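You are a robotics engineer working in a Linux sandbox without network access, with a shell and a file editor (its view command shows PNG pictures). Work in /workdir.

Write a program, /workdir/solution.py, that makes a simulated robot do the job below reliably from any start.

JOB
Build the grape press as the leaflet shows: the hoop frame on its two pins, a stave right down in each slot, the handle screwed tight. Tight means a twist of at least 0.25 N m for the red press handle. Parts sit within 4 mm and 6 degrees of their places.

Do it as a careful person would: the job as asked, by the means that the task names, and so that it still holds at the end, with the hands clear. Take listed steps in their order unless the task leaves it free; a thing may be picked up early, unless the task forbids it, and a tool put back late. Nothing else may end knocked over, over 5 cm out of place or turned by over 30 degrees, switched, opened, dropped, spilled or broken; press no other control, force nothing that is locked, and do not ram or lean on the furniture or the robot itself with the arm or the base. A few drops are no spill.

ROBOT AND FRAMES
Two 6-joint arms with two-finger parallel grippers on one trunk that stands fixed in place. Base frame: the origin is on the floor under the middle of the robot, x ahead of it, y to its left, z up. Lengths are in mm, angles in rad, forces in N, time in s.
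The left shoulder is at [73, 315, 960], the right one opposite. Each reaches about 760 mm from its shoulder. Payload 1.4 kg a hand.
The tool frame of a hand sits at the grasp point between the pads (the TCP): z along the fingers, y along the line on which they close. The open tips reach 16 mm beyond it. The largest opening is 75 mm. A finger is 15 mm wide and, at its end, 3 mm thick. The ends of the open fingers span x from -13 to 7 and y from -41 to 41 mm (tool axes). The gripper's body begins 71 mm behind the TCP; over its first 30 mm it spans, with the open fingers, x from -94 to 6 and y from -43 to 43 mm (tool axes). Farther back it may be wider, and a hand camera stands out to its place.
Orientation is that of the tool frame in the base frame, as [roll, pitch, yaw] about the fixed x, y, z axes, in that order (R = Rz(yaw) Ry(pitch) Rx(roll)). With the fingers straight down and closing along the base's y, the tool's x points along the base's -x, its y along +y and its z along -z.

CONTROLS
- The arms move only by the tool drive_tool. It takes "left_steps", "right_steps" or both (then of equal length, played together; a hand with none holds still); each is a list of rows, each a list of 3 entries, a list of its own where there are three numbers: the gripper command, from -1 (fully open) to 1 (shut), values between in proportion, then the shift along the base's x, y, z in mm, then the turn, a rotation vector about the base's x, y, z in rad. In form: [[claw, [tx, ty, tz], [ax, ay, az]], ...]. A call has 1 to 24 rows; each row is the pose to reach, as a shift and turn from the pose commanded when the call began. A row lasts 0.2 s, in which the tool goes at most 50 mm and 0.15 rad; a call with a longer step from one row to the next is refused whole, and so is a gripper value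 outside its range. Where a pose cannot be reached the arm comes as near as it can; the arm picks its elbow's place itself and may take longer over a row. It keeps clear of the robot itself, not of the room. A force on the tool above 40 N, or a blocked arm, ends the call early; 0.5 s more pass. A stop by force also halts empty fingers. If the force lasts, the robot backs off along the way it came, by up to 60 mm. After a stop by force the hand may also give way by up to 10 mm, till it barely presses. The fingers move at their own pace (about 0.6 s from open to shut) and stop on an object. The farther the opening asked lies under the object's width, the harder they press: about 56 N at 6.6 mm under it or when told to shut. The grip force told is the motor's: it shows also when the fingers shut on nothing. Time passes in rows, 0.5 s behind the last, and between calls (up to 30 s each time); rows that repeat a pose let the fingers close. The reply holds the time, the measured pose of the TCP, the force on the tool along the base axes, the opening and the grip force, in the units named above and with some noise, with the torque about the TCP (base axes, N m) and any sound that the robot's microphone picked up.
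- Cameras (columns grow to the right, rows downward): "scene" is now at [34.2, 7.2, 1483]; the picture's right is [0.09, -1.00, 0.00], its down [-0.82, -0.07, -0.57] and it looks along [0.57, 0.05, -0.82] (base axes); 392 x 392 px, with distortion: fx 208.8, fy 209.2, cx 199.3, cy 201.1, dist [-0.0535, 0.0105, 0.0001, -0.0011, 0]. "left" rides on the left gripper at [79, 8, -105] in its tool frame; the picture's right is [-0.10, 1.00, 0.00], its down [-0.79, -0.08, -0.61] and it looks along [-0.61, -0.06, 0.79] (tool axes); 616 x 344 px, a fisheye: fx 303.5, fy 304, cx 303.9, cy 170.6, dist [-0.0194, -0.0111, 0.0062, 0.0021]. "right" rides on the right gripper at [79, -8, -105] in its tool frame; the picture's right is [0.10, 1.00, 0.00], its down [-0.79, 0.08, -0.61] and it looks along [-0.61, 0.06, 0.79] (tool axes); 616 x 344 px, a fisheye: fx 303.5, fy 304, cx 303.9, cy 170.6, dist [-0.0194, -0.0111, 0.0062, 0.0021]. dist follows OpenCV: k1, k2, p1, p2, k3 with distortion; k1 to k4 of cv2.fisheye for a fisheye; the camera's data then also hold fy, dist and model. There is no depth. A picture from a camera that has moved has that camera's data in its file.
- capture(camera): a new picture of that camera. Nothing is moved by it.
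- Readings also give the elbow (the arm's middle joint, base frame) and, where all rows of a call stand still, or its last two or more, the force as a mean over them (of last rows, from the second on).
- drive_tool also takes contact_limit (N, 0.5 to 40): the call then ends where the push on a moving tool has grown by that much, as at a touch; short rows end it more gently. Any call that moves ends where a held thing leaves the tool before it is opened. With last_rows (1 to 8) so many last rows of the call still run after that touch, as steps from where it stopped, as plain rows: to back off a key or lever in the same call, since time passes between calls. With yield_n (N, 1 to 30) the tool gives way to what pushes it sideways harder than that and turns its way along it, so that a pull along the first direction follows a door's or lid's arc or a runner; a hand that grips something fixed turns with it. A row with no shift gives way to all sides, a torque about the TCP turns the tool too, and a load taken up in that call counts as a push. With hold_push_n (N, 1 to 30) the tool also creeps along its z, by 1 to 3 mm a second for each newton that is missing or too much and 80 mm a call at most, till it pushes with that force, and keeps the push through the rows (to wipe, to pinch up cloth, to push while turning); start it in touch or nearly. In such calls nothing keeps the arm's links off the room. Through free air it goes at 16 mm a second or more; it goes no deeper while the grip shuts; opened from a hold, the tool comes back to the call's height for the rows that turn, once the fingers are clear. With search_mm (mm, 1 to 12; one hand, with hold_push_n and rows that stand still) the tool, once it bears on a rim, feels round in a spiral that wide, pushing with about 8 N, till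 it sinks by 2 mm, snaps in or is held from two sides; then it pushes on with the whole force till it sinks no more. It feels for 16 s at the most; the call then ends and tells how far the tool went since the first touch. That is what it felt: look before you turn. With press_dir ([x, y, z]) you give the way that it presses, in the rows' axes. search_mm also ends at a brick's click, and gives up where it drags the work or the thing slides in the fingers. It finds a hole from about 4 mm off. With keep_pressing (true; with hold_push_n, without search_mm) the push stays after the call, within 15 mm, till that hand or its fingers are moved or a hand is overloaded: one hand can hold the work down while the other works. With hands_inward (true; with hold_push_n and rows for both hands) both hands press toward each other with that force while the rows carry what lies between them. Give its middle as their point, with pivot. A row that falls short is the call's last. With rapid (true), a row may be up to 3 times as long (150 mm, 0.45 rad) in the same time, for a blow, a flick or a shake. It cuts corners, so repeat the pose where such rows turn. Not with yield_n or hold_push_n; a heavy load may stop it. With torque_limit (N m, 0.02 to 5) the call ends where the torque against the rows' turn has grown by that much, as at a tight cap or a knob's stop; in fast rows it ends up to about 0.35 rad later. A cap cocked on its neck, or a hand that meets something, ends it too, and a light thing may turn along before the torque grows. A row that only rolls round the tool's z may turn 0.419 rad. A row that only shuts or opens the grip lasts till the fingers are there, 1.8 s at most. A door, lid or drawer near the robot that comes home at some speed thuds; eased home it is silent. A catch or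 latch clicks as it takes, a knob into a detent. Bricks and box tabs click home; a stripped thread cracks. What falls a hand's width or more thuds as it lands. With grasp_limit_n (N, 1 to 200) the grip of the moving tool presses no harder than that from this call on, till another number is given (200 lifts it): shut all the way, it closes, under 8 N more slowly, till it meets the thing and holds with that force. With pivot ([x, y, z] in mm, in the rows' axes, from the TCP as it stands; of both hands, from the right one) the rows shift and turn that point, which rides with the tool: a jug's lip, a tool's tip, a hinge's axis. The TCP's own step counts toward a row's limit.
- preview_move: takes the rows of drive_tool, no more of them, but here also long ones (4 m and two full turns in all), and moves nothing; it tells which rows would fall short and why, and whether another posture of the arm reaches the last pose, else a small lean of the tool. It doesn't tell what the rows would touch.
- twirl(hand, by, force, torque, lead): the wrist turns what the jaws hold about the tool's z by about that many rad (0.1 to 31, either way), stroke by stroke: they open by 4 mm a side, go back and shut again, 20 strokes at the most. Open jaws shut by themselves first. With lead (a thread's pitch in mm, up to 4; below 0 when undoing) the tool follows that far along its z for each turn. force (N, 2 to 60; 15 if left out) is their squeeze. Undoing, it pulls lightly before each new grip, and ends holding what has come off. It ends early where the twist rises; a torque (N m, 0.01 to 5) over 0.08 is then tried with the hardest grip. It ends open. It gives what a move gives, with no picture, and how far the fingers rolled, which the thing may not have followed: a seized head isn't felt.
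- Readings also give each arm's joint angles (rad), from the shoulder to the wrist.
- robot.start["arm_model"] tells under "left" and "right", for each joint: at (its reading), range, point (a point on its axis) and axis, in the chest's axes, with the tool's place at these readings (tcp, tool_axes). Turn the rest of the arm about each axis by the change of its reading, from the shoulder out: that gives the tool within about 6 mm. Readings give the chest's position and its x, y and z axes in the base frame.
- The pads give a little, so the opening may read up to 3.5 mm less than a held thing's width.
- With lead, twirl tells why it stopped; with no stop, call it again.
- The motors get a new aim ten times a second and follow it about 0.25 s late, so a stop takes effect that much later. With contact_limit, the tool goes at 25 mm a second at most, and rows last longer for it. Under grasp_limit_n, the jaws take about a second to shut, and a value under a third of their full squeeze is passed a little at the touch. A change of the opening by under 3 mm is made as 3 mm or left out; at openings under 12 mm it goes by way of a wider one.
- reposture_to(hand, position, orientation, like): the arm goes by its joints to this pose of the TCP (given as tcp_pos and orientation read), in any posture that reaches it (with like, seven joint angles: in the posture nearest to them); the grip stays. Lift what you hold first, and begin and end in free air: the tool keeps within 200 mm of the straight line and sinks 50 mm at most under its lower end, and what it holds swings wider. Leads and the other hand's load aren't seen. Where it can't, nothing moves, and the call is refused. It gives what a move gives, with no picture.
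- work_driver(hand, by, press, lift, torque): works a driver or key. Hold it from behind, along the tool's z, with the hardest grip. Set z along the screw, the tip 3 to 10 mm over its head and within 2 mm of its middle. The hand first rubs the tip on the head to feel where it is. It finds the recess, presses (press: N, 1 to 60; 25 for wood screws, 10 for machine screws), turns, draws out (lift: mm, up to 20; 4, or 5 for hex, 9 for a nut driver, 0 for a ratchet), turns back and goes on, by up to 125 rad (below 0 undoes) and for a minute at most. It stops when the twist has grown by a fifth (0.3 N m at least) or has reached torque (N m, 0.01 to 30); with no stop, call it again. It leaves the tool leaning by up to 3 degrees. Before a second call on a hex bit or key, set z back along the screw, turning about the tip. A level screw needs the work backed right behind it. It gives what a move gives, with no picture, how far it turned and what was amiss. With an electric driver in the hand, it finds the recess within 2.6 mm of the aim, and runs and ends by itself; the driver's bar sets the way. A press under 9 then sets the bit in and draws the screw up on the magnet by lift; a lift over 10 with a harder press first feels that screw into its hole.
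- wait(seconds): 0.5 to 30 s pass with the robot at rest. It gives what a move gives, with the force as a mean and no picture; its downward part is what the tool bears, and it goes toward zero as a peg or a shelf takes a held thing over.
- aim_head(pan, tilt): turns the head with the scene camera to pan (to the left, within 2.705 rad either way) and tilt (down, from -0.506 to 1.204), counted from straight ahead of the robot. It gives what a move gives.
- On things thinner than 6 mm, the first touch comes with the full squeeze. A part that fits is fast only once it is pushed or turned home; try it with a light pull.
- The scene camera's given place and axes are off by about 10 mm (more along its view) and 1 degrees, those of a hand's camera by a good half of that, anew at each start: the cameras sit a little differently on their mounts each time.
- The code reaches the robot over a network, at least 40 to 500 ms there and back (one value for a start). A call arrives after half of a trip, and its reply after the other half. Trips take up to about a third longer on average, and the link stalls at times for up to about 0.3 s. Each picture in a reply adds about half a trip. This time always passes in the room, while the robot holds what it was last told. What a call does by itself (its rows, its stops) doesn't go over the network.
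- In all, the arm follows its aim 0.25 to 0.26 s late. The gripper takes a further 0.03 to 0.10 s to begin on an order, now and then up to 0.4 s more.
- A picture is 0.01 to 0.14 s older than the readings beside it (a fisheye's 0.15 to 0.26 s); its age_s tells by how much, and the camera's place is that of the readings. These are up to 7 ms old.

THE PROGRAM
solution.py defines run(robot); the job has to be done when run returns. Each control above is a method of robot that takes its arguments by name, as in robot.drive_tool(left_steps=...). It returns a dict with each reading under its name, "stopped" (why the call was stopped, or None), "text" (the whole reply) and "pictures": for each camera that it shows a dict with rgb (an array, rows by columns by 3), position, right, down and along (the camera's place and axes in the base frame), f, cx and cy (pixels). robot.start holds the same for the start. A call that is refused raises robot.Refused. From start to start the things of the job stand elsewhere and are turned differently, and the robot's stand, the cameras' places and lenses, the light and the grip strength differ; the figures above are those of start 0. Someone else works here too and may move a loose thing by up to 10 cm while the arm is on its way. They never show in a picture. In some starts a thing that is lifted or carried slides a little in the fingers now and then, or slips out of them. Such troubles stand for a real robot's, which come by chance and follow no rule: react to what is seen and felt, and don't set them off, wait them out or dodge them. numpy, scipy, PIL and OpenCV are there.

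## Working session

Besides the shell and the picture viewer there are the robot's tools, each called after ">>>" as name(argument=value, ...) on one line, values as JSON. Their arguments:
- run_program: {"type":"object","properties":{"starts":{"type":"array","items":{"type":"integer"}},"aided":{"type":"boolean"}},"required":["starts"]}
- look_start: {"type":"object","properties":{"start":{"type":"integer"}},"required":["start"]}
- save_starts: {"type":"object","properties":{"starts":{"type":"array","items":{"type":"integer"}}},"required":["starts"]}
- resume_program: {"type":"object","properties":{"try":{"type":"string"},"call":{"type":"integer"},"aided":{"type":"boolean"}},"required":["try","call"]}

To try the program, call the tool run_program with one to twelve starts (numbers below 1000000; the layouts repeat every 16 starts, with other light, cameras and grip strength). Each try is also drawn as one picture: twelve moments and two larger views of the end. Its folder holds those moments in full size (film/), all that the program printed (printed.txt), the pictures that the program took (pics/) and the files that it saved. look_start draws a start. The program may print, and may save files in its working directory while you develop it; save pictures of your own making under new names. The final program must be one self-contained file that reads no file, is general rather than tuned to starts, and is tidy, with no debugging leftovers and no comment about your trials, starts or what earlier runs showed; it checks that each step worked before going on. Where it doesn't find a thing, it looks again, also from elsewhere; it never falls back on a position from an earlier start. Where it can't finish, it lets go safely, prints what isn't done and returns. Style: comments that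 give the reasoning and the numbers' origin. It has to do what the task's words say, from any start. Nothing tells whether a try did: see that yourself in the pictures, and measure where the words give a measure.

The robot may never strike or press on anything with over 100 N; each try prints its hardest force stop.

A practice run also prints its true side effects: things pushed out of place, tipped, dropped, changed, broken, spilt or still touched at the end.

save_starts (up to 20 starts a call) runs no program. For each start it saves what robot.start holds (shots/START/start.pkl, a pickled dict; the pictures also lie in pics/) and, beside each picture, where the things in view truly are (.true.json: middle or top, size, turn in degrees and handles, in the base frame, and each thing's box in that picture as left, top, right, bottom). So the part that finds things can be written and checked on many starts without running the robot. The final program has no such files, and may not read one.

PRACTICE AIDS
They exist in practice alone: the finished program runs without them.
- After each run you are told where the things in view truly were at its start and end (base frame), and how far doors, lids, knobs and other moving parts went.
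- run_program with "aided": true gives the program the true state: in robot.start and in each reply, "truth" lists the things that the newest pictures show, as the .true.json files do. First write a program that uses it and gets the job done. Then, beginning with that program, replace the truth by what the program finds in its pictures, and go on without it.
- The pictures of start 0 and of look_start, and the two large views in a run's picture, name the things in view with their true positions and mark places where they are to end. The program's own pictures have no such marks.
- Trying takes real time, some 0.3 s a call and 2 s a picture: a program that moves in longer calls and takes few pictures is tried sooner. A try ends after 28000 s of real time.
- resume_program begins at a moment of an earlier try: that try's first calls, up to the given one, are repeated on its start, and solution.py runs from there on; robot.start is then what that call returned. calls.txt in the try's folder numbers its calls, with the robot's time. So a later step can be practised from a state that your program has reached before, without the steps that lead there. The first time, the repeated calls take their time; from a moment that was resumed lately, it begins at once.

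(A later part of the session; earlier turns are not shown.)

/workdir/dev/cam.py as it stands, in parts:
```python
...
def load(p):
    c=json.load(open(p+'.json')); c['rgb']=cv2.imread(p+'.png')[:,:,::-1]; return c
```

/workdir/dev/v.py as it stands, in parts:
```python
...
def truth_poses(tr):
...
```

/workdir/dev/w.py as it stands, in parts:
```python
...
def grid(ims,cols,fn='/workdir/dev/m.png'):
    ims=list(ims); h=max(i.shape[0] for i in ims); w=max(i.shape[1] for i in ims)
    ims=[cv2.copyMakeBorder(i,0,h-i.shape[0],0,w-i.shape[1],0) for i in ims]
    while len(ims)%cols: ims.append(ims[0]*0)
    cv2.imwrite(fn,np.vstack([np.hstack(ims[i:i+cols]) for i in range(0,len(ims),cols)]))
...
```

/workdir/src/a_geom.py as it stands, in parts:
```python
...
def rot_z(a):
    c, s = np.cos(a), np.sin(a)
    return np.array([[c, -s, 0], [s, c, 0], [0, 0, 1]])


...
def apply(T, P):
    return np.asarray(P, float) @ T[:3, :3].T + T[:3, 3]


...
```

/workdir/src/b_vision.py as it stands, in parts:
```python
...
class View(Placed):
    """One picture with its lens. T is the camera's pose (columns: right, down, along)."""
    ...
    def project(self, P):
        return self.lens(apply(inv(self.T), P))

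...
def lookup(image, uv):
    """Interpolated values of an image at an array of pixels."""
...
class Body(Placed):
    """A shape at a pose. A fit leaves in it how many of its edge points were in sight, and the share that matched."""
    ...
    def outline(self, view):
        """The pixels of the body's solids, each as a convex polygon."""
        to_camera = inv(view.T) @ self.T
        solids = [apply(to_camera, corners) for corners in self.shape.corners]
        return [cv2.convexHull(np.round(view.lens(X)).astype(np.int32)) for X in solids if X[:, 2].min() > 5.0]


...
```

```bash
cd /workdir; cat src/c_parts.py; cat dev/w.py; cat dev/u1.py
```

```text
# ----------------------------------------------------------------------------------------------
# The parts and the hand
# ----------------------------------------------------------------------------------------------

PAN_RADIUS, PAN_FLOOR, PAN_RIM = 112.0, 35.0, 47.0  # the base's frame has x along the pins and the spout at -y
SPINDLE_TOP, PIN_AT, PIN_TOP = 180.0, 91.6, 53.0
FRAME_INNER, FRAME_OUTER, FRAME_TOP, SLOT_AT = 60.0, 76.0, 84.0, 68.0  # a twelve-sided ring, a slot in each side
STAVE_WIDTH, STAVE_THICKNESS, STAVE_LENGTH = 26.0, 10.0, 115.0
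HANDLE_ARM, HANDLE_ARM_Z = 56.0, 15.4
POCKETS = [upright(42.0 * (i - 2.5), 52.0 * (j - 0.5), 5.0) for j in range(2) for i in range(6)]  # in the rack's frame
OPEN = 75.0


def rectangle(half_x, half_y, x=0.0, y=0.0):
    return np.array([[x - half_x, y - half_y], [x + half_x, y - half_y], [x + half_x, y + half_y], [x - half_x, y + half_y]])


def turned(outline, angle):
    return np.asarray(outline, float) @ rot_z(angle)[:2, :2].T


def yaws(step_deg, span_deg):
    return np.radians(np.arange(0.0, span_deg, step_deg))


def base_shape():
    shape = Shape('red', (32.0, 45.0), yaws(10, 360))
    low, spout = 27.0, 16.5
    start, end = -np.pi / 2 + 0.17, 1.5 * np.pi - 0.17  # the wall is open at the spout
    for z in (low, PAN_RIM):
        shape.circle(PAN_RADIUS, z, start=start, end=end)
    shape.cone(PAN_RADIUS, low, PAN_RADIUS, PAN_RIM, rims=(False, False), hides=False)
    shape.cone(PAN_RADIUS, low, PAN_RADIUS, PAN_FLOOR, rims=(False, False))
    angles = np.linspace(start, end, 21)
    for a, b in zip(angles, angles[1:]):
        wall = [r * toward(t)[:2] for r in (PAN_RADIUS - 4.0, PAN_RADIUS) for t in (a, b)]
        shape.prism(wall, low, PAN_RIM, edges=False)
    shape.prism(rectangle(spout, 14.0, y=-122.0), 30.0, PAN_FLOOR, edges=False)
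    shape.line([-spout, -136.0, 30.0], [spout, -136.0, 30.0])
    for side in (-1, 1):
        shape.prism(rectangle(1.5, 12.0, side * (spout - 1.5), -124.0), 30.0, PAN_RIM, edges=False)
        corners = [[side * spout, y, z] for y, z in ((-112, 30), (-136, 30), (-136, PAN_RIM), (-112, PAN_RIM))]
        for a, b in zip(corners, corners[1:]):
            shape.line(a, b)
        pin = (side * PIN_AT, 0.0)
        shape.cone(4.0, PAN_FLOOR, 4.0, PIN_TOP - 6.0, pin, rims=(False, True))
        shape.cone(4.0, PIN_TOP - 6.0, 0.5, PIN_TOP, pin, rims=(False, False))
    shape.cone(6.8, PAN_FLOOR, 6.8, SPINDLE_TOP - 7.0, rims=(True, False))
    shape.cone(6.8, SPINDLE_TOP - 7.0, 5.0, SPINDLE_TOP, rims=(False, True))
    return shape


def frame_shape():
    shape = Shape('iron', (12.0, 76.0))
    half = np.tan(np.pi / 12)
    for k, angle in enumerate(yaws(30, 360)):
        side = turned([[r, r * half * s] for r, s in ((FRAME_INNER, -1), (FRAME_OUTER, -1), (FRAME_OUTER, 1), (FRAME_INNER, 1))], angle)
        slot = turned([[62.2, -13.7], [62.2, 13.7]], angle)
        for low, high in ((0.0, 17.5), (66.0, FRAME_TOP)):
            shape.prism(side, low, high, edges=False)
            for z in (low, high):
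                shape.line([*side[1], z], [*side[2], z])
                shape.line([*side[3], z], [*side[0], z])
            shape.line([*slot[0], high], [*slot[1], high])
        if k % 3 == 0:
            post = turned(rectangle(1.7, 6.0, FRAME_OUTER + 1.7), angle)
            shape.prism(post, 0.0, 81.0, edges=False)
            for corner in post[1:3]:
                shape.line([*corner, 17.5], [*corner, 66.0])
    for side in (-1, 1):
        shape.cone(11.1, 0.0, 11.1, 5.0, (side * PIN_AT, 0.0))
        shape.circle(4.3, 5.0, (side * PIN_AT, 0.0))
    return shape


def disc_shape(stuff, thickness, hub, height, hole):
    shape = Shape(stuff, (1.0, thickness - 1.0))
    shape.cone(56.0, 0.0, 56.0, thickness, rims=(thickness > 5.0, True))
    shape.cone(hub, thickness, hub, height)
    shape.circle(hole, height)
    return shape


def block_shape():
    shape = Shape('wood', (2.0, 16.0), yaws(10, 180))
    shape.prism(rectangle(48.0, 17.0), 0.0, 18.0)
    shape.circle(7.7, 18.0)
    return shape


def collar_shape():
    shape = Shape('brass', (15.0, 3.0))
    shape.cone(20.0, 0.0, 15.6, 22.0)
    shape.circle(7.7, 22.0)
    return shape


def handle_shape():
    shape = Shape('red', (HANDLE_ARM_Z, HANDLE_ARM_Z + 3.0), yaws(6, 180))
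    hub, rod, ball = 15.5, 5.3, 7.9
    shape.cone(hub, 0.0, hub, 25.0)
    shape.circle(7.1, 25.0)
    for side in (-1, 1):
        root, neck, end = (np.array([side * r, 0.0, HANDLE_ARM_Z]) for r in (hub, HANDLE_ARM - ball, HANDLE_ARM))
        shape.rounds.append((root, neck, rod, rod))
        shape.solid([p + rod * rot_x(a)[:, 1] for p in (root, end) for a in yaws(60, 360)])
        shape.balls.append((end, ball))
        shape.solid(end + 0.65 * ball * np.array(list(itertools.product((-1, 1), repeat=3))))
    return shape


def box_shape(stuff, length, width, height):
    shape = Shape(stuff)
    shape.prism(rectangle(length / 2, width / 2), 0.0, height)
    return shape


def full_rack_shape():
    """The dark rack is best found by the staves that stand in it."""
    shape = Shape('wood', (60.0, 114.0), yaws(3, 180), crowded=True)
    for pocket in POCKETS:
        shape.prism(rectangle(STAVE_WIDTH / 2, STAVE_THICKNESS / 2, *pocket[:2, 3]), 5.0, 5.0 + STAVE_LENGTH, edges=False)
    return shape


SHAPES = {'base': base_shape(), 'frame': frame_shape(), 'block': block_shape(), 'collar': collar_shape(),
          'strainer': disc_shape('steel', 3.4, 15.8, 22.0, 7.3), 'board': disc_shape('wood', 15.4, 20.0, 30.0, 7.7),
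          'handle': handle_shape(), 'stave': box_shape('wood', STAVE_WIDTH, STAVE_THICKNESS, STAVE_LENGTH),
          'rack': box_shape('iron', 262.0, 90.6, 30.0), 'full rack': full_rack_shape()}

# A finger in the tool frame: at each z, its thickness and the x of its back edge. Its front is at x = 7.
FINGER = np.array([[16.0, 2.3, -6.8], [-10.8, 7.1, -25.1], [-50.0, 22.3, -51.8], [-62.0, 22.3, -60.0]])
PINCH = np.array([-1.5, 0.0, 8.0])  # the spot of the pads that takes things: near the tips, for the parts are low


def hand_shape(width):
    shape = Shape('black')
    for side in (-1, 1):
        inner = side * width / 2
        sections = [[[x, inner + side * t, z] for x in (7.0, back) for t in (0.0, thickness)] for z, thickness, back in FINGER]
        for a, b in zip(sections, sections[1:]):
            shape.solid(a + b)
            shape.line(a[1], b[1])
        tip = sections[0]
        shape.line(tip[0], tip[1])
        shape.line(tip[0], tip[2])
        shape.line(tip[2], [-41.6, inner, -35.0])
    shape.prism(rectangle(52.0, 62.0, -43.0), -100.0, -60.0, edges=False)
    return shape


def hand_spheres(width):
    """Rows of x, y, z and radius that wrap the hand, for keeping it clear of things."""
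    rows = []
    for z in np.r_[16.0, np.arange(11.0, -70.0, -7.0)]:
        thickness, back = (np.interp(-z, -FINGER[:, 0], FINGER[:, k]) for k in (1, 2))
        rows += [[x, side * (width / 2 + t), z, 0.0] for x in np.linspace(7.0, back, int((7.0 - back) / 8.0) + 2)
                 for side in (-1, 1) for t in (0.0, thickness)]
    # The gripper's body as the task gives it, and somewhat wider farther back; the camera (a 30 mm cube) on its arm.
    for z, half in ((-79.0, 38.0), (-93.0, 42.0), (-110.0, 44.0), (-130.0, 40.0)):
        rows += [[x, y, z, 8.0] for x in np.linspace(-86.0, -2.0, 9) for y in np.linspace(-half, half, 9)
                 if z > -80.0 or x in (-86.0, -2.0) or abs(y) == half]
    rows += [[86.0, y, -115.0, 23.0] for y in (-8.0, 8.0)] + [[x, 0.0, -135.0, 18.0] for x in (15.0, 35.0, 55.0)]
    return np.array(rows + [[*WRIST, 45.0]])
import sys,pickle,json,glob,time,os
for f in sorted(glob.glob('/workdir/src/*.py')): exec(compile(open(f).read(),f,'exec'))
np.set_printoptions(precision=2,suppress=True,linewidth=200)
def rT(r,h): return pose(Rotation.from_euler('xyz',r[h+'_orientation']).as_matrix(),r[h+'_tcp_pos'])
def draw(view,bodies,screens=None,s=2,flip=True,g=0.75):
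    im=cv2.resize(view.rgb[:,:,::-1],None,fx=s,fy=s,interpolation=cv2.INTER_CUBIC); im=(255*(im/255.)**g).astype(np.uint8)
    for b in bodies:
        P,_=visible_edges(view,b,screens or bodies)
        for u in view.project(apply(b.T,P)): cv2.circle(im,(int(((u[0]+.5)*s-.5)*16),int(((u[1]+.5)*s-.5)*16)),12,(0,255,0) if b.match>0.45 else (255,0,255),-1,cv2.LINE_AA,4)
    if flip and view.fisheye: im=np.ascontiguousarray(im[::-1,::-1])
    return im
def grid(ims,cols,fn='/workdir/dev/m.png'):
    ims=list(ims); h=max(i.shape[0] for i in ims); w=max(i.shape[1] for i in ims)
    ims=[cv2.copyMakeBorder(i,0,h-i.shape[0],0,w-i.shape[1],0) for i in ims]
    while len(ims)%cols: ims.append(ims[0]*0)
    cv2.imwrite(fn,np.vstack([np.hstack(ims[i:i+cols]) for i in range(0,len(ims),cols)]))
exec('KEY='+open('/workdir/dev/v.py').read().split('KEY=')[1])
exec(open('dev/w.py').read())
ims=[]
for f in sorted(glob.glob('runs/01[12]_start*/log.pkl')):
    L=pickle.load(open(f,'rb')); v=View(L[0]['pic']); tr=truth_poses(L[0]['truth']); bodies=[]; out=[]; t0=time.time()
    mid=v.on_level([v.centre],740)[0]; mid=unit(mid*[1,1,0])*520
    for kind in ['base','full rack','frame','board','strainer','block','block','block','block','collar','collar','handle','handle']:
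        sc,T=find(v,SHAPES[kind],bodies,mid,750 if kind=='base' else 620,4.)
        if kind=='base': mid=T[:3,3]
        k=kind.split()[-1]; d=min([np.linalg.norm(T[:2,3]-t[:2,3]) for kk,t in tr if kk==k]+[999])
        out.append('%s %.2f/%d'%(k[:4],sc,d))
        if sc<.35: continue
        b=Body(k,SHAPES[k],T); bodies.append(b)
        if k=='rack': bodies+=[Body('stave',SHAPES['stave'],T@p,b) for p in POCKETS]
    print(f[14:16],' '.join(out),'%.1fs'%(time.time()-t0))
    ims.append(draw(v,bodies)[200:560,100:700])
grid(ims,3)
```

```bash
cd /workdir; cat dev/xlib.py; cat dev/x.sh; cat solution.py | tail -60; cat dev/v.py; ls runs
```

```text
import pickle
np.set_printoptions(precision=2,suppress=True,linewidth=200)
class X:
    def __init__(s,robot):
        s.robot=robot; s.r=robot.start; s.cmd={h:s.T(h) for h in SIDE}; s.grip={h:1-2*s.r[h+'_grip_width']/75. if s.r[h+'_grip_force']<3 else 1. for h in SIDE}; s.log=[]
        for h in SIDE: s.grip[h]=float(np.clip(s.grip[h],-1,1))
    def T(s,h): return pose(Rot.from_euler('xyz',s.r[h+'_orientation']).as_matrix(),s.r[h+'_tcp_pos'])
    def go(s,h,T,width=None,step=30.,turn=0.12,hold=1,**kw):
        if width is not None: s.grip[h]=float(1-2*width/75.)
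        d=T[:3,3]-s.cmd[h][:3,3]; w=logm(T[:3,:3]@s.cmd[h][:3,:3].T)
        n=max(1,int(np.ceil(max(np.linalg.norm(d)/step,np.linalg.norm(w)/turn))))
        if n+hold>24:
            s.go(h,pose(expm(w/2)@s.cmd[h][:3,:3],s.cmd[h][:3,3]+d/2),None,step,turn,0,**kw)
            if s.r['stopped']: return s.r
            return s.go(h,T,None,step,turn,hold,**kw)
        rows=[[s.grip[h],(d*min(1,(i+1)/n)).tolist(),(w*min(1,(i+1)/n)).tolist()] for i in range(n+hold)]
        s.r=s.robot.drive_tool(**{h+'_steps':rows},**kw)
        s.cmd[h]=T.copy() if not s.r['stopped'] else s.T(h)
        if s.r['stopped']: print('STOP',s.r['stopped'])
        return s.r
    def rel(s,h,d,**kw):
        T=s.cmd[h].copy(); T[:3,3]+=d; return s.go(h,T,**kw)
    def exact(s,h,T,n=2,**kw):
        s.go(h,T,**kw)
        for i in range(n):
            M=s.T(h); C=s.cmd[h].copy(); C[:3,3]+=T[:3,3]-M[:3,3]; C[:3,:3]=T[:3,:3]@M[:3,:3].T@C[:3,:3]
            s.go(h,C)
    def show(s,h,tag=''):
        M=s.T(h); r=s.r
        print(tag,'t',r['clock'],'pos',M[:3,3],'err',M[:3,3]-s.cmd[h][:3,3],np.degrees(logm(M[:3,:3]@s.cmd[h][:3,:3].T)),'F',r[h+'_force'],r[h+'_wrist_torque'],'w',r[h+'_grip_width'],r[h+'_grip_force'],list(r['pictures']) if r.get('pictures') else '')
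    def snap(s,cam,tag=''):
        r=s.robot.capture(camera=cam)
        s.log.append(dict(tag=tag,cam=cam,pic=r['pictures'][cam],truth=r.get('truth'),read={k:v for k,v in s.r.items() if k not in('pictures','truth','text')}))
        pickle.dump(s.log,open('log.pkl','wb')); return r
    def truth(s,name,r=None):
        return [t for t in (r or s.r).get('truth') or [] if name in t['name']]
    PLAY=np.array([3.5,11.,6.,4.5,4.,5.])*1e-3
    def rows(s,h,Ts,**kw):
        C=s.cmd[h]
        rows=[[s.grip[h],(T[:3,3]-C[:3,3]).tolist(),logm(T[:3,:3]@C[:3,:3].T).tolist()] for T in Ts]
        s.r=s.robot.drive_tool(**{h+'_steps':rows},**kw)
        s.cmd[h]=Ts[-1].copy() if not s.r['stopped'] else s.T(h)
        if s.r['stopped']: print('STOP',s.r['stopped'])
    def q(s,h): return joints_for(h,s.T(h))[0]
    def sync(s,h):
        T=s.T(h); s.r=s.robot.reposture_to(hand=h,position=T[:3,3].tolist(),orientation=Rot.from_matrix(T[:3,:3]).as_euler('xyz').tolist()); s.cmd[h]=T
    def dither(s,h,T,n=8,rep=2,a=1.8):
        q=joints_for(h,T)[0]; sg=np.array([1,1,-1,1,1,1])
        Ts=[]
        for i in range(n): Ts+=[forward(h,q+sg*(-1)**i*s.PLAY*a*(1-i/n))]*rep
        s.rows(h,Ts+[T])
    def nudge(s,h,T):
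        q=joints_for(h,T)[0]; e=q-s.q(h)
        s.rows(h,[forward(h,q+s.PLAY*np.clip(e/0.0015,-1,1))]*2)
LO=np.array([-2.5,-1.5,0.3,-1.5,-1.5,-2.0]); HI=np.array([2.5,2.0,3.0,1.5,1.5,2.0])
def okq(h,T):
    q,sp=joints_for(h,T); return sp>6 and np.all(q>LO) and np.all(q<HI)
def views(h,target,dist,zmin,rng,n,tilt=(-0.2,0.7),yaw=1.3):
    out=[]; az=np.arctan2(*(np.array(target[:2])-arm_axis(h))[::-1])
    for i in range(20000):
        R=tool_rot(az+rng.uniform(-yaw,yaw),rng.uniform(*tilt))@rot_x(rng.uniform(-.25,.25))
        a=rng.uniform(0.33,0.5); d=R@np.array([-np.sin(a),0,np.cos(a)])
        cam=np.array(target)-d*rng.uniform(*dist); p=cam-R@[79,0,-105]; T=pose(R,p)
        if min(p[2],cam[2]-10)>zmin and okq(h,T) and p[0]>150 and cam[0]>120: out.append(T)
        if len(out)==n: break
    out.sort(key=lambda T:joints_for(h,T)[0][5])
    return out
#!/bin/bash
cd /workdir; cat old/a_geom.py dev/xlib.py - > solution.py
        if s.r['stopped']: print('STOP',s.r['stopped'])
        return s.r
    def rel(s,h,d,**kw):
        T=s.cmd[h].copy(); T[:3,3]+=d; return s.go(h,T,**kw)
    def exact(s,h,T,n=2,**kw):
        s.go(h,T,**kw)
        for i in range(n):
            M=s.T(h); C=s.cmd[h].copy(); C[:3,3]+=T[:3,3]-M[:3,3]; C[:3,:3]=T[:3,:3]@M[:3,:3].T@C[:3,:3]
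            s.go(h,C)
    def show(s,h,tag=''):
        M=s.T(h); r=s.r
        print(tag,'t',r['clock'],'pos',M[:3,3],'err',M[:3,3]-s.cmd[h][:3,3],np.degrees(logm(M[:3,:3]@s.cmd[h][:3,:3].T)),'F',r[h+'_force'],r[h+'_wrist_torque'],'w',r[h+'_grip_width'],r[h+'_grip_force'],list(r['pictures']) if r.get('pictures') else '')
    def snap(s,cam,tag=''):
        r=s.robot.capture(camera=cam)
        s.log.append(dict(tag=tag,cam=cam,pic=r['pictures'][cam],truth=r.get('truth'),read={k:v for k,v in s.r.items() if k not in('pictures','truth','text')}))
        pickle.dump(s.log,open('log.pkl','wb')); return r
    def truth(s,name,r=None):
        return [t for t in (r or s.r).get('truth') or [] if name in t['name']]
    PLAY=np.array([3.5,11.,6.,4.5,4.,5.])*1e-3
    def rows(s,h,Ts,**kw):
        C=s.cmd[h]
        rows=[[s.grip[h],(T[:3,3]-C[:3,3]).tolist(),logm(T[:3,:3]@C[:3,:3].T).tolist()] for T in Ts]
        s.r=s.robot.drive_tool(**{h+'_steps':rows},**kw)
        s.cmd[h]=Ts[-1].copy() if not s.r['stopped'] else s.T(h)
        if s.r['stopped']: print('STOP',s.r['stopped'])
    def q(s,h): return joints_for(h,s.T(h))[0]
    def sync(s,h):
        T=s.T(h); s.r=s.robot.reposture_to(hand=h,position=T[:3,3].tolist(),orientation=Rot.from_matrix(T[:3,:3]).as_euler('xyz').tolist()); s.cmd[h]=T
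    def dither(s,h,T,n=8,rep=2,a=1.8):
        q=joints_for(h,T)[0]; sg=np.array([1,1,-1,1,1,1])
        Ts=[]
        for i in range(n): Ts+=[forward(h,q+sg*(-1)**i*s.PLAY*a*(1-i/n))]*rep
        s.rows(h,Ts+[T])
    def nudge(s,h,T):
        q=joints_for(h,T)[0]; e=q-s.q(h)
        s.rows(h,[forward(h,q+s.PLAY*np.clip(e/0.0015,-1,1))]*2)
LO=np.array([-2.5,-1.5,0.3,-1.5,-1.5,-2.0]); HI=np.array([2.5,2.0,3.0,1.5,1.5,2.0])
def okq(h,T):
    q,sp=joints_for(h,T); return sp>6 and np.all(q>LO) and np.all(q<HI)
def views(h,target,dist,zmin,rng,n,tilt=(-0.2,0.7),yaw=1.3):
    out=[]; az=np.arctan2(*(np.array(target[:2])-arm_axis(h))[::-1])
    for i in range(20000):
        R=tool_rot(az+rng.uniform(-yaw,yaw),rng.uniform(*tilt))@rot_x(rng.uniform(-.25,.25))
        a=rng.uniform(0.33,0.5); d=R@np.array([-np.sin(a),0,np.cos(a)])
        cam=np.array(target)-d*rng.uniform(*dist); p=cam-R@[79,0,-105]; T=pose(R,p)
        if min(p[2],cam[2]-10)>zmin and okq(h,T) and p[0]>150 and cam[0]>120: out.append(T)
        if len(out)==n: break
    out.sort(key=lambda T:joints_for(h,T)[0][5])
    return out
def run(robot):
    x=X(robot); tr=robot.start['truth']; get=lambda n,t=None:[q for q in (t or tr) if n in q['name']]
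    for h in SIDE:
        az=1.25*SIDE[h]; x.go(h,pose(tool_rot(az,0.0),[*(arm_axis(h)+230*np.array([np.cos(az),np.sin(az)])),1020]),step=45,turn=.14)
    print(x.r['head pan, tilt'] if 'head pan, tilt' in x.r else list(x.r))
    x.snap('scene'); b=np.array(get('base')[0]['centre'])
    for h in SIDE:
        park=x.cmd[h]; az0=np.arctan2(*(b[:2]-arm_axis(h))[::-1])
        for az,r,t,z in ((az0+.6*SIDE[h],400,0.05,990),(az0+.1*SIDE[h],470,0.3,1000)):
            x.go(h,pose(tool_rot(az,t),[*(arm_axis(h)+r*np.array([np.cos(az),np.sin(az)])),z]),hold=2,step=45,turn=.14); x.snap(h)
        x.go(h,park,step=45,turn=.14)
import sys,pickle,json,glob,time
for f in ['old/a_geom.py','old/b_vision.py','dev/par.py']: exec(open('/workdir/'+f).read())
np.set_printoptions(precision=2,suppress=True,linewidth=200)
def rT(r,h): return pose(Rot.from_euler('xyz',r[h+'_orientation']).as_matrix(),r[h+'_tcp_pos'])
def draw(view,bodies,s=2,flip=True,crop=None,g=0.75):
    im=cv2.resize(view.rgb[:,:,::-1],None,fx=s,fy=s,interpolation=cv2.INTER_CUBIC); im=(255*(im/255.)**g).astype(np.uint8)
    for b in bodies:
        if b.mute: continue
        P,_=visible_edges(view,b,bodies)
        for u in view.project(apply(b.T,P)): cv2.circle(im,(int(((u[0]+.5)*s-.5)*16),int(((u[1]+.5)*s-.5)*16)),14,(0,255,0) if b.match>0.5 else (255,0,255),-1,cv2.LINE_AA,4)
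    if flip and view.fisheye: im=np.ascontiguousarray(im[::-1,::-1])
    if crop: im=im[crop[1]*s:crop[3]*s,crop[0]*s:crop[2]*s]
    return im
def grid(ims,cols,fn='/workdir/dev/m.png'):
    ims=list(ims)
    while len(ims)%cols: ims.append(ims[0]*0)
    cv2.imwrite(fn,np.vstack([np.hstack(ims[i:i+cols]) for i in range(0,len(ims),cols)]))
KEY={'grape press base':'base','steel strainer':'strainer','round pressing board':'board','pressing block':'block','brass thrust collar':'collar','slotted hoop frame':'frame','oak stave':'stave'}
def truth_poses(tr):
    out=[]; st=[]
    for t in tr:
        k=KEY.get(t['name'],'handle'); R=rot_z(np.radians(t['yaw'])); p=np.array([*t['centre'][:2],t['foot_top_z'][0]],float)
        if k=='base': p+=R@[0,12,0]
        if k=='stave': st.append(p)
        else: out.append((k,pose(R,p)))
    if len(st)>=8:
        ex=unit(st[5]-st[0]); R=rot_z(np.arctan2(ex[1],ex[0])); loc=[np.array([(i%6-2.5)*42,(i//6-.5)*52,0]) for i in range(12)]
        c=np.mean([p-R@l for p,l in zip(st,loc)],0)
        out+=[('stave',pose(R,c+R@l)) for l in loc]; out.append(('rack',pose(R,[c[0],c[1],740])))
    return out
002_start1
003_start7
004_start7
005_start7
006_start10
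006_start7
007_start10
008_start13
008_start7
009_start8
010_start8
011_start16
011_start17
011_start18
011_start19
011_start20
011_start21
011_start22
011_start23
012_start25
012_start27
012_start28
```

```bash
cd /workdir; cat dev/t7.py; cat dev/lay.py; python dev/lay.py | head -80
```

```text
exec(open('dev/v.py').read())
rec=pickle.load(open('dev/rec.pkl','rb'))
def jac(h,q):
    T=forward(h,q); J=np.zeros((6,6))
    for i in range(6):
        T1=forward(h,q+1e-5*np.eye(6)[i]); J[:3,i]=(T1[:3,3]-T[:3,3])/1e-5; J[3:,i]=logm(T1[:3,:3]@T[:3,:3].T)/1e-5
    return J
def sk(v): return np.array([[0,-v[2],v[1]],[v[2],0,-v[0]],[-v[1],v[0],0]])
def feats(r):
    h=r['h']; q=r['q']; J=jac(h,q); R=r['R'][:3,:3]; p=r['R'][:3,3]; o=np.r_[arm_axis(h),960]
    F={}
    F['joint']=(J,np.ones(6)*.05)
    F['baseT']=(np.r_[np.eye(3),np.zeros((3,3))],np.ones(3)*15)
    F['baseR']=(np.r_[-sk(p-o),np.eye(3)][:,:2],np.ones(2)*.02)
    F['toolT']=(np.r_[R,np.zeros((3,3))],np.ones(3)*2)
    F['toolR']=(np.r_[np.zeros((3,3)),R][:,:2],np.ones(2)*.007)
    a=np.sin(q[1]); b=np.sin(q[1]+q[2]-FORE_BEND); c=np.sin(q[1]+q[2]+q[3])
    F['sag']=(np.c_[J[:,1]*(a*.6+b*.4),J[:,2]*b,J[:,3]*c],np.ones(3)*.02)
    F['gain']=(J*q,np.ones(6)*.01)
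    F['oriR']=(np.r_[np.zeros((3,3)),np.eye(3)],np.ones(3)*.02)
    F['orij']=(np.r_[np.zeros((3,4)),J[3:][:,[0,1,4,5]]],np.ones(4)*.05)
    e=np.array([np.cos(q[0]),np.sin(q[0]),0]); 
    F['len']=(np.r_[np.c_[e*a+UP*np.cos(q[1]),e*b+UP*np.cos(q[1]+q[2]-FORE_BEND),np.cross(UP,e)],np.zeros((3,3))],np.ones(3)*3)
    F['twist']=(np.r_[-sk(p-o)@e,e][:,None],np.ones(1)*.01)
    return F
W=np.array([1/.5]*3+[1/.003]*3)
import itertools
for names in (['joint','baseT'],['joint','baseT','toolR'],['joint','baseT','baseR','toolR'],['joint','baseT','baseR','toolR','toolT'],['joint','baseT','baseR','toolR','toolT','sag'],['joint','baseT','baseR','toolR','toolT','gain'],['joint','baseT','baseR','toolR','toolT','len'],['joint','baseT','baseR','toolR','toolT','orij'],['joint','baseT','baseR','toolR','toolT','oriR'],['joint','baseT','baseR','toolR','toolT','sag','gain','len']):
  print('=====',names)
  for s in (7,13):
   for h in SIDE:
    rr=[r for r in rec if r['s']==s and r['h']==h]; Fs=[feats(r) for r in rr]
    y=np.concatenate([np.r_[r['T'][:3,3]-r['R'][:3,3],logm(r['T'][:3,:3]@r['R'][:3,:3].T)]*W for r in rr])
    sg=np.concatenate([Fs[0][n][1] for n in names]); A=np.vstack([np.hstack([F[n][0] for n in names])*W[:,None] for F in Fs])*sg
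    x=np.linalg.solve(A.T@A+np.eye(len(sg)),A.T@y); e=(y-A@x).reshape(-1,6)/W; x=x*sg
    print(s,h[0],'rms',e[:,:3].std(0),np.round(e[:,3:].std(0)*1e3,1),' x',np.round(np.where(sg<1,x*1e3,x)).astype(int))
exec(open('dev/v.py').read())
ims=[]
for s in range(16):
    tr={}
    for f in glob.glob(f'shots/{s}/pics/*.true.json'):
        j=json.load(open(f)); j=j if isinstance(j,list) else j.get('things',j)
        for t in j: tr[(t['name'],tuple(np.round(t['centre'][:2])))]=t
    im=np.full((330,480,3),255,np.uint8); k=0.34
    f=lambda p:(int(240-p[1]*k-20),int(320-p[0]*k))
    for h in SIDE:
        for r,c in((491,(0,200,0)),(617,(0,200,255)),(690,(0,0,255))): cv2.circle(im,f(arm_axis(h)),int(r*k),c,1)
    for t in tr.values():
        n=KEY.get(t['name'],'handle'); R=rot_z(np.radians(t['yaw'])); p=np.array([*t['centre'][:2],0.])
        if n=='base': p+=R@[0,12,0]; cv2.circle(im,f(p),int(112*k),(0,0,200),2); cv2.line(im,f(p),f(p+R@[0,-136,0]),(0,0,200),2)
        elif n=='frame': cv2.circle(im,f(p),int(76*k),(60,60,60),2); cv2.line(im,f(p+R@[100,0,0]),f(p-R@[100,0,0]),(60,60,60),2)
        elif n in('strainer','board','collar'): cv2.circle(im,f(p),int((56 if n!='collar' else 20)*k),{'strainer':(160,160,160),'board':(30,120,200),'collar':(0,200,200)}[n],-1)
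        else:
            hx,hy={'block':(48,17),'stave':(13,5),'handle':(64,8)}[n]
            cv2.fillPoly(im,[np.array([f(p+R@[a*hx,b*hy,0]) for a,b in((1,1),(1,-1),(-1,-1),(-1,1))])],(30,120,200) if n!='handle' else (0,0,255))
    cv2.putText(im,str(s),(5,20),0,.7,(0,0,0),2); cv2.rectangle(im,(0,0),(479,329),(0,0,0)); ims.append(im)
grid(ims,4)
```

View /workdir/start0/pics/000_scene.png

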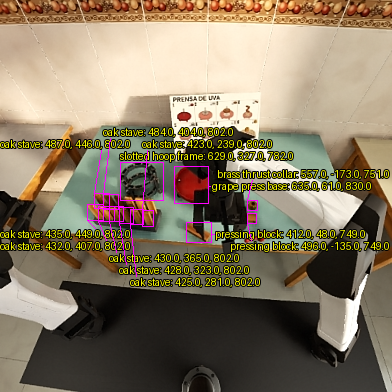

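View /workdir/dev/m.png

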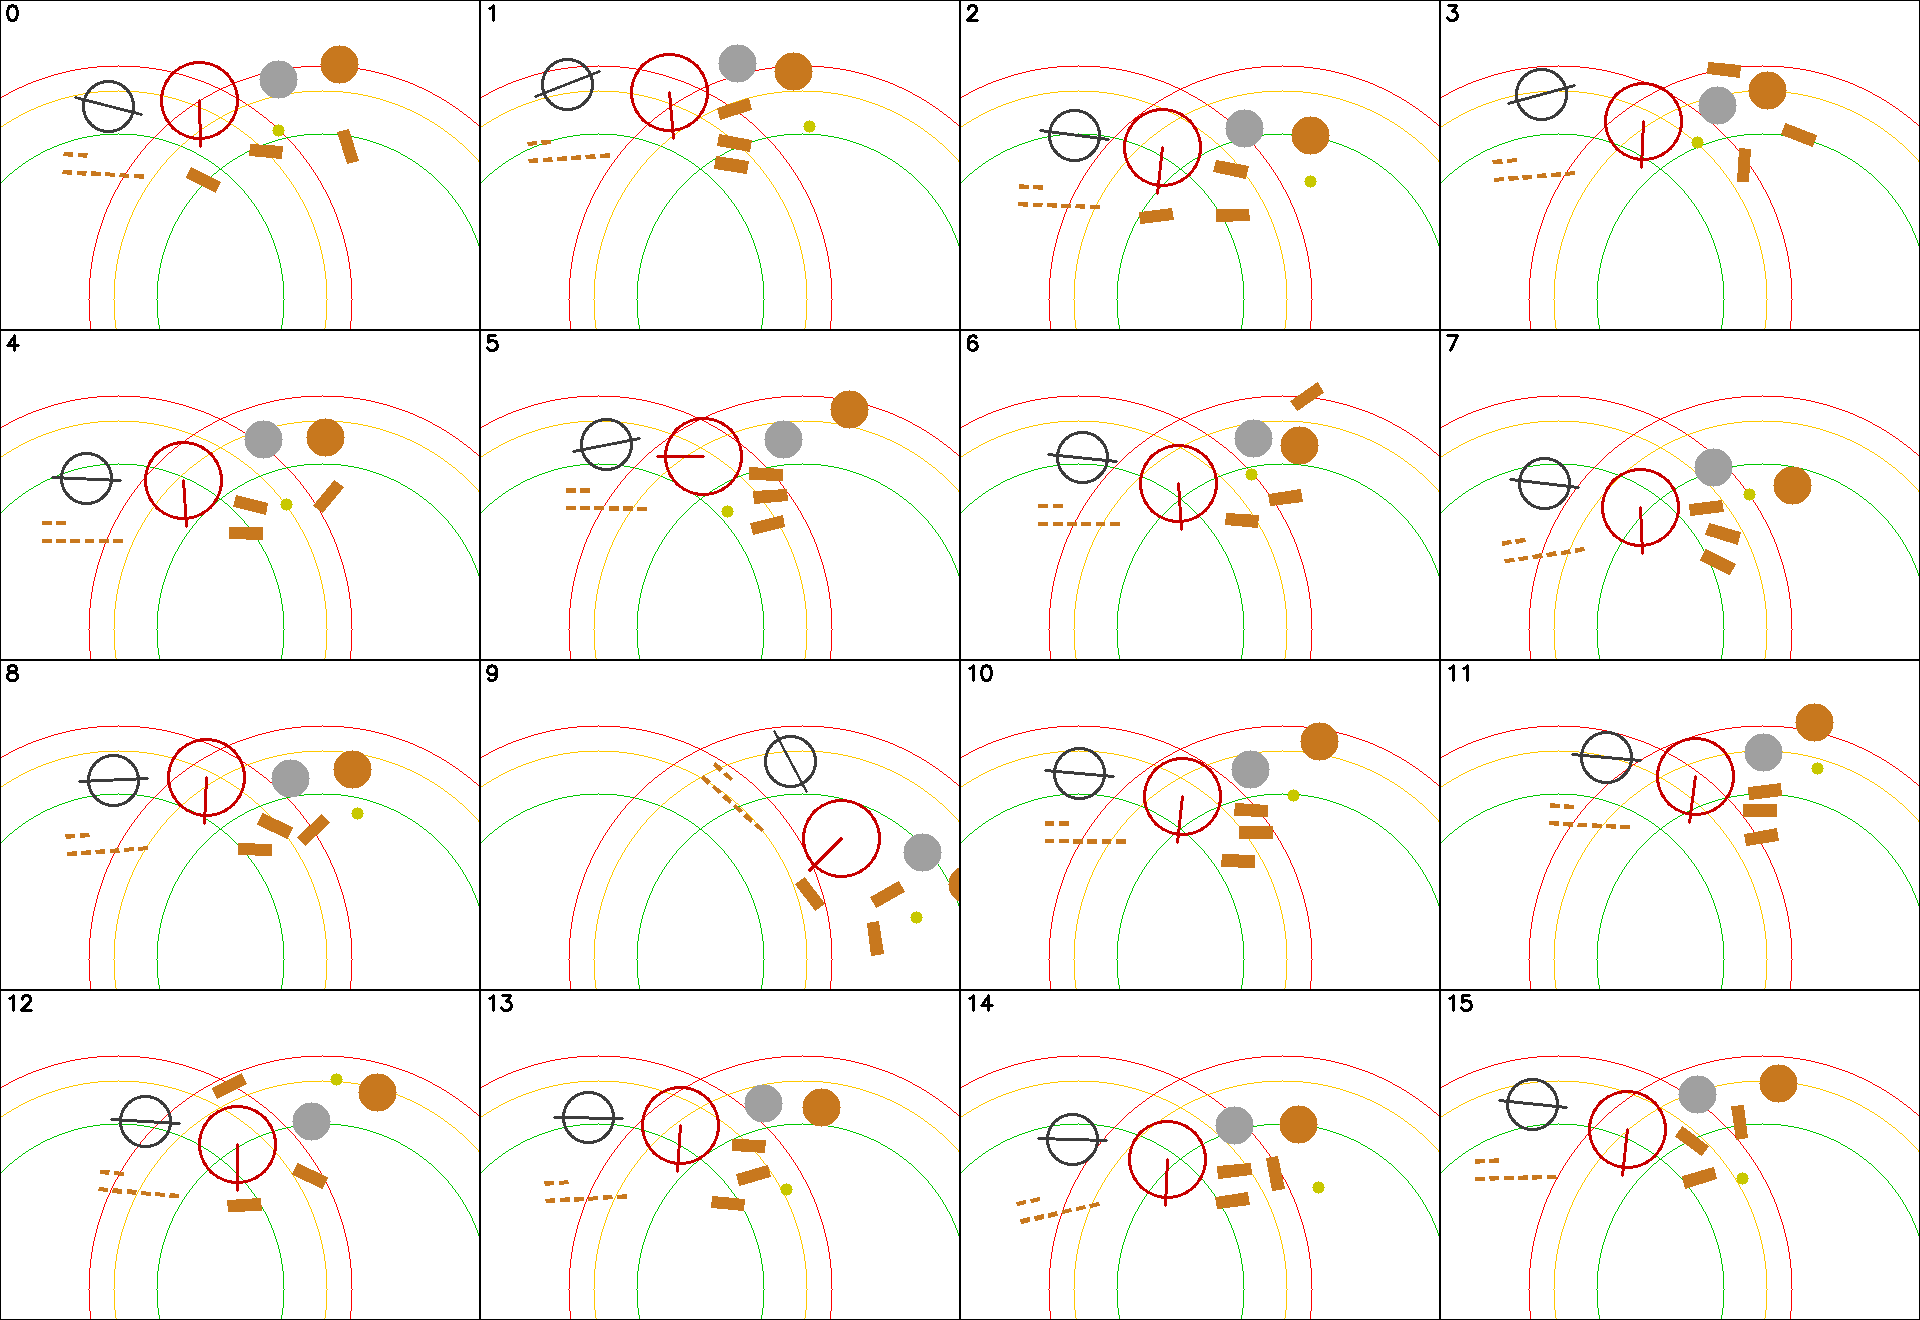

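```bash
cd /workdir
cat > dev/u3.py <<'E'
exec(open('dev/w.py').read())
ims=[]
for n in ('012_start27','012_start28','011_start16'):
    L=pickle.load(open(f'runs/{n}/log.pkl','rb'))
    ims.append(cv2.resize(L[0]['pic']['rgb'][100:272,42:350,::-1],None,fx=2,fy=2,interpolation=cv2.INTER_CUBIC))
    for k in (1,3): ims.append(np.ascontiguousarray(L[k]['pic']['rgb'][::-1,::-1,::-1]))
grid(ims,3)
E
python dev/u3.py
```

```text
(no output)
```

View /workdir/dev/m.png

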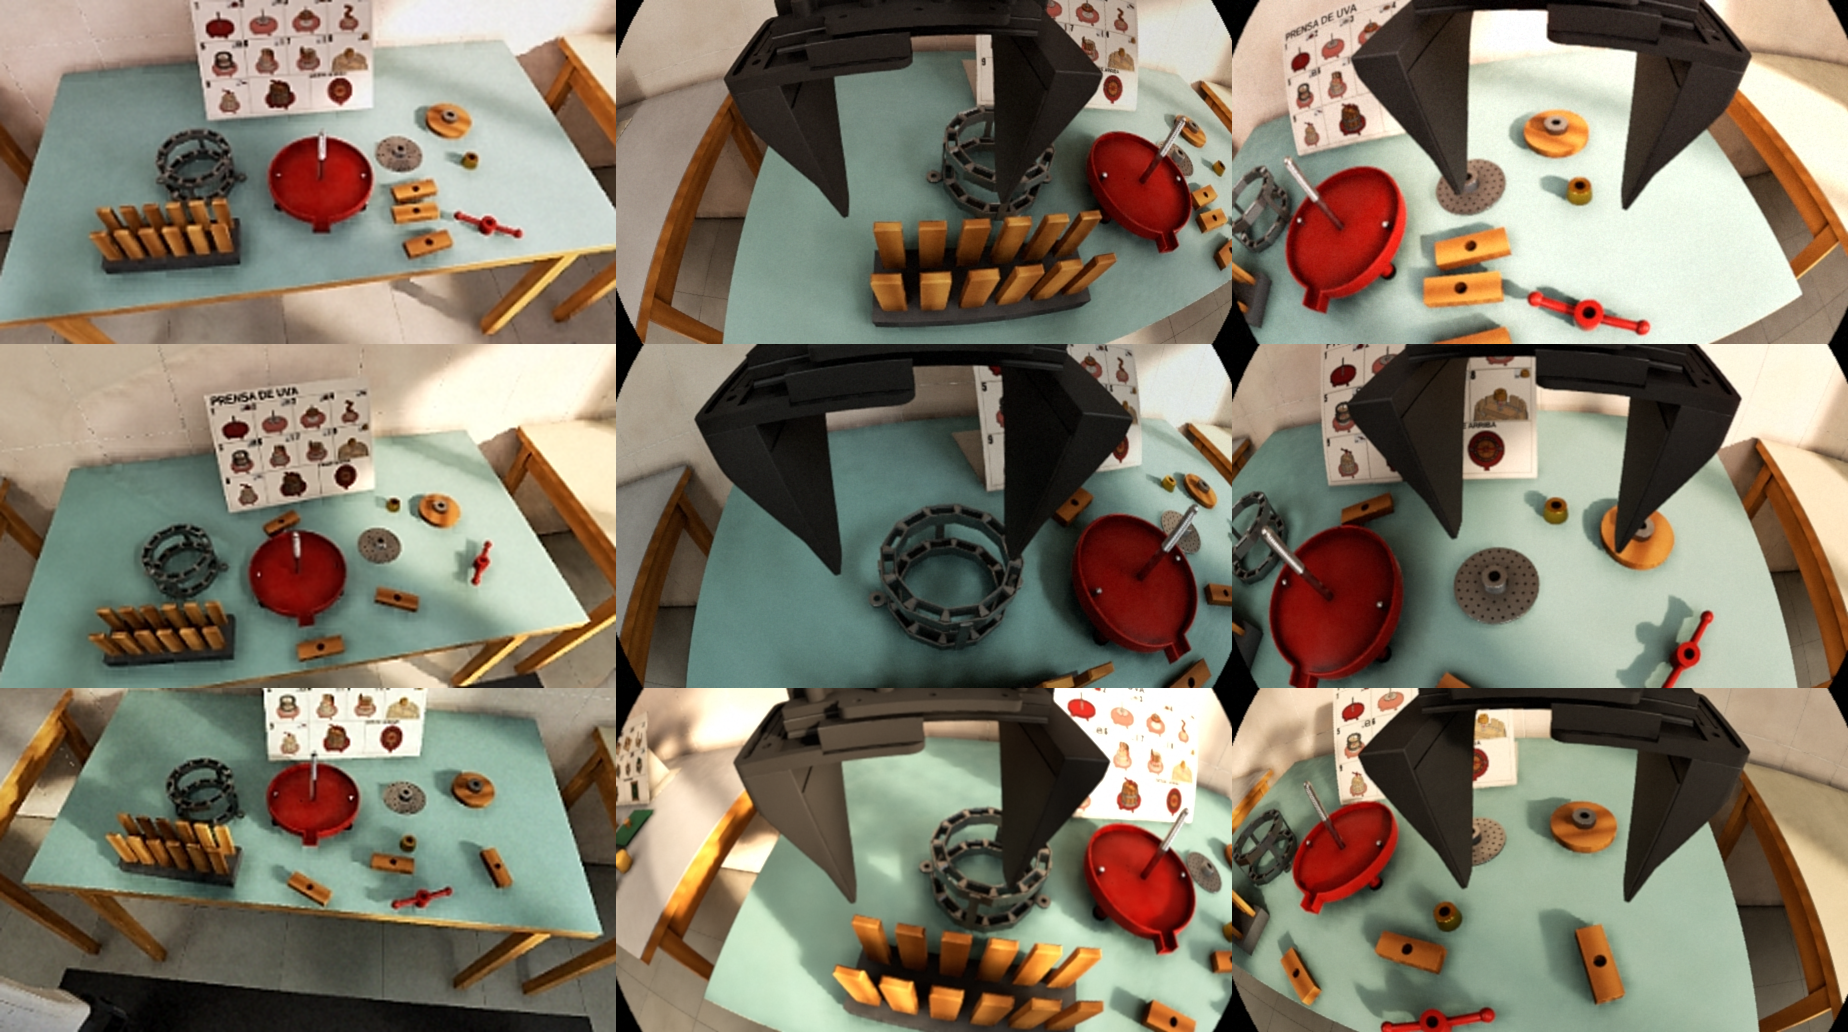

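```bash
cd /workdir; cat > dev/u4.py <<'E'
exec(open('dev/w.py').read())
# colour statistics of table and parts in the scene pictures, by truth
for f in sorted(glob.glob('runs/01[12]_start*/log.pkl')):
    L=pickle.load(open(f,'rb')); v=View(L[0]['pic']); tr=truth_poses(L[0]['truth'])
    b=[T for k,T in tr if k=='base'][0]; R=np.eye(3) if f[14:16]!='25' else rot_z(-.785)
    X,Y=np.meshgrid(np.arange(-150,130,8.),np.arange(-480,520,8.)); P=np.c_[X.ravel(),Y.ravel(),0*X.ravel()]@R.T+b[:3,3]
    m=np.zeros(v.rgb.shape[:2],np.uint8)
    for k,T in tr:
        for p in Body(k,SHAPES[k],T).outline(v): cv2.fillConvexPoly(m,p,1)
    m=cv2.dilate(m,np.ones((15,15))).astype(np.float32); uv=v.project(P); c=lookup(v.colour,uv)[lookup(m,uv)<.1]
    s=''
    for lo,hi in ((60,110),(110,150),(150,180),(180,205),(205,225),(225,240),(240,256)):
        k=(c[:,2]>=lo)&(c[:,2]<hi)
        s+=' | %5.2f %5.2f'%tuple(np.median(c[k,:2],0)) if k.sum()>25 else ' |            '
    st=[T for k,T in tr if k=='strainer'][0]; a=np.arange(24)*np.pi/12
    cs=np.median(lookup(v.colour,v.project(apply(st,np.c_[38*np.cos(a),38*np.sin(a),0*a+3]))),0)
    ct=np.median(lookup(v.colour,v.project(apply(st,np.c_[80*np.cos(a),80*np.sin(a),0*a]))),0)
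    print(f[14:16],v.teal,s,'strainer',cs,'round',ct)
E
python dev/u4.py
```

```text
16 [ -0.2    0.11 159.51]  |             | -0.21  0.13 | -0.21  0.10 | -0.19  0.10 |             |             |             strainer [  0.11   0.19 105.61] round [ -0.19   0.1  180.37]
17 [ -0.18   0.07 165.15]  |             |             | -0.18  0.06 | -0.17  0.05 |             |             |             strainer [  0.15   0.14 102.17] round [ -0.17   0.07 159.98]
18 [ -0.16   0.07 162.48]  |             | -0.16  0.08 | -0.16  0.07 | -0.15  0.06 |             |             |             strainer [  0.15   0.13 100.87] round [ -0.15   0.07 166.65]
19 [ -0.16   0.13 164.36]  |             | -0.17  0.14 | -0.16  0.12 |             |             |             |             strainer [ 0.17  0.21 93.12] round [ -0.16   0.13 155.16]
20 [ -0.19   0.07 169.25]  |             |             | -0.19  0.06 | -0.17  0.05 |             |             |             strainer [  0.11   0.13 110.86] round [ -0.19   0.06 168.92]
21 [ -0.19   0.05 209.82]  |             |             |             | -0.20  0.05 | -0.19  0.05 |             |             strainer [  0.11   0.1  137.21] round [ -0.17   0.05 208.92]
22 [ -0.15   0.08 164.87]  |             | -0.16  0.08 | -0.15  0.07 |             |             |             |             strainer [  0.15   0.13 107.63] round [ -0.1    0.09 154.36]
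23 [ -0.19   0.09 125.35]  | -0.11  0.07 | -0.19  0.08 |             |             |             |             |             strainer [ 0.12  0.13 84.27] round [ -0.21   0.08 123.73]
25 [ -0.14   0.09 163.19]  |  0.09  0.11 | -0.12  0.09 | -0.15  0.08 |             |  0.05  0.05 |             |             strainer [  0.13   0.15 102.29] round [ -0.15   0.09 147.65]
27 [ -0.14   0.05 141.6 ]  |             | -0.15  0.05 | -0.12  0.03 |             | -0.04  0.03 |             |             strainer [  0.21   0.14 119.25] round [ -0.04   0.04 210.52]
28 [ -0.22   0.09 134.41]  |             | -0.22  0.10 | -0.12  0.13 | -0.10  0.12 | -0.07  0.10 | -0.07  0.09 |             strainer [ 0.16  0.2  91.14] round [ -0.11   0.1  200.12]
```

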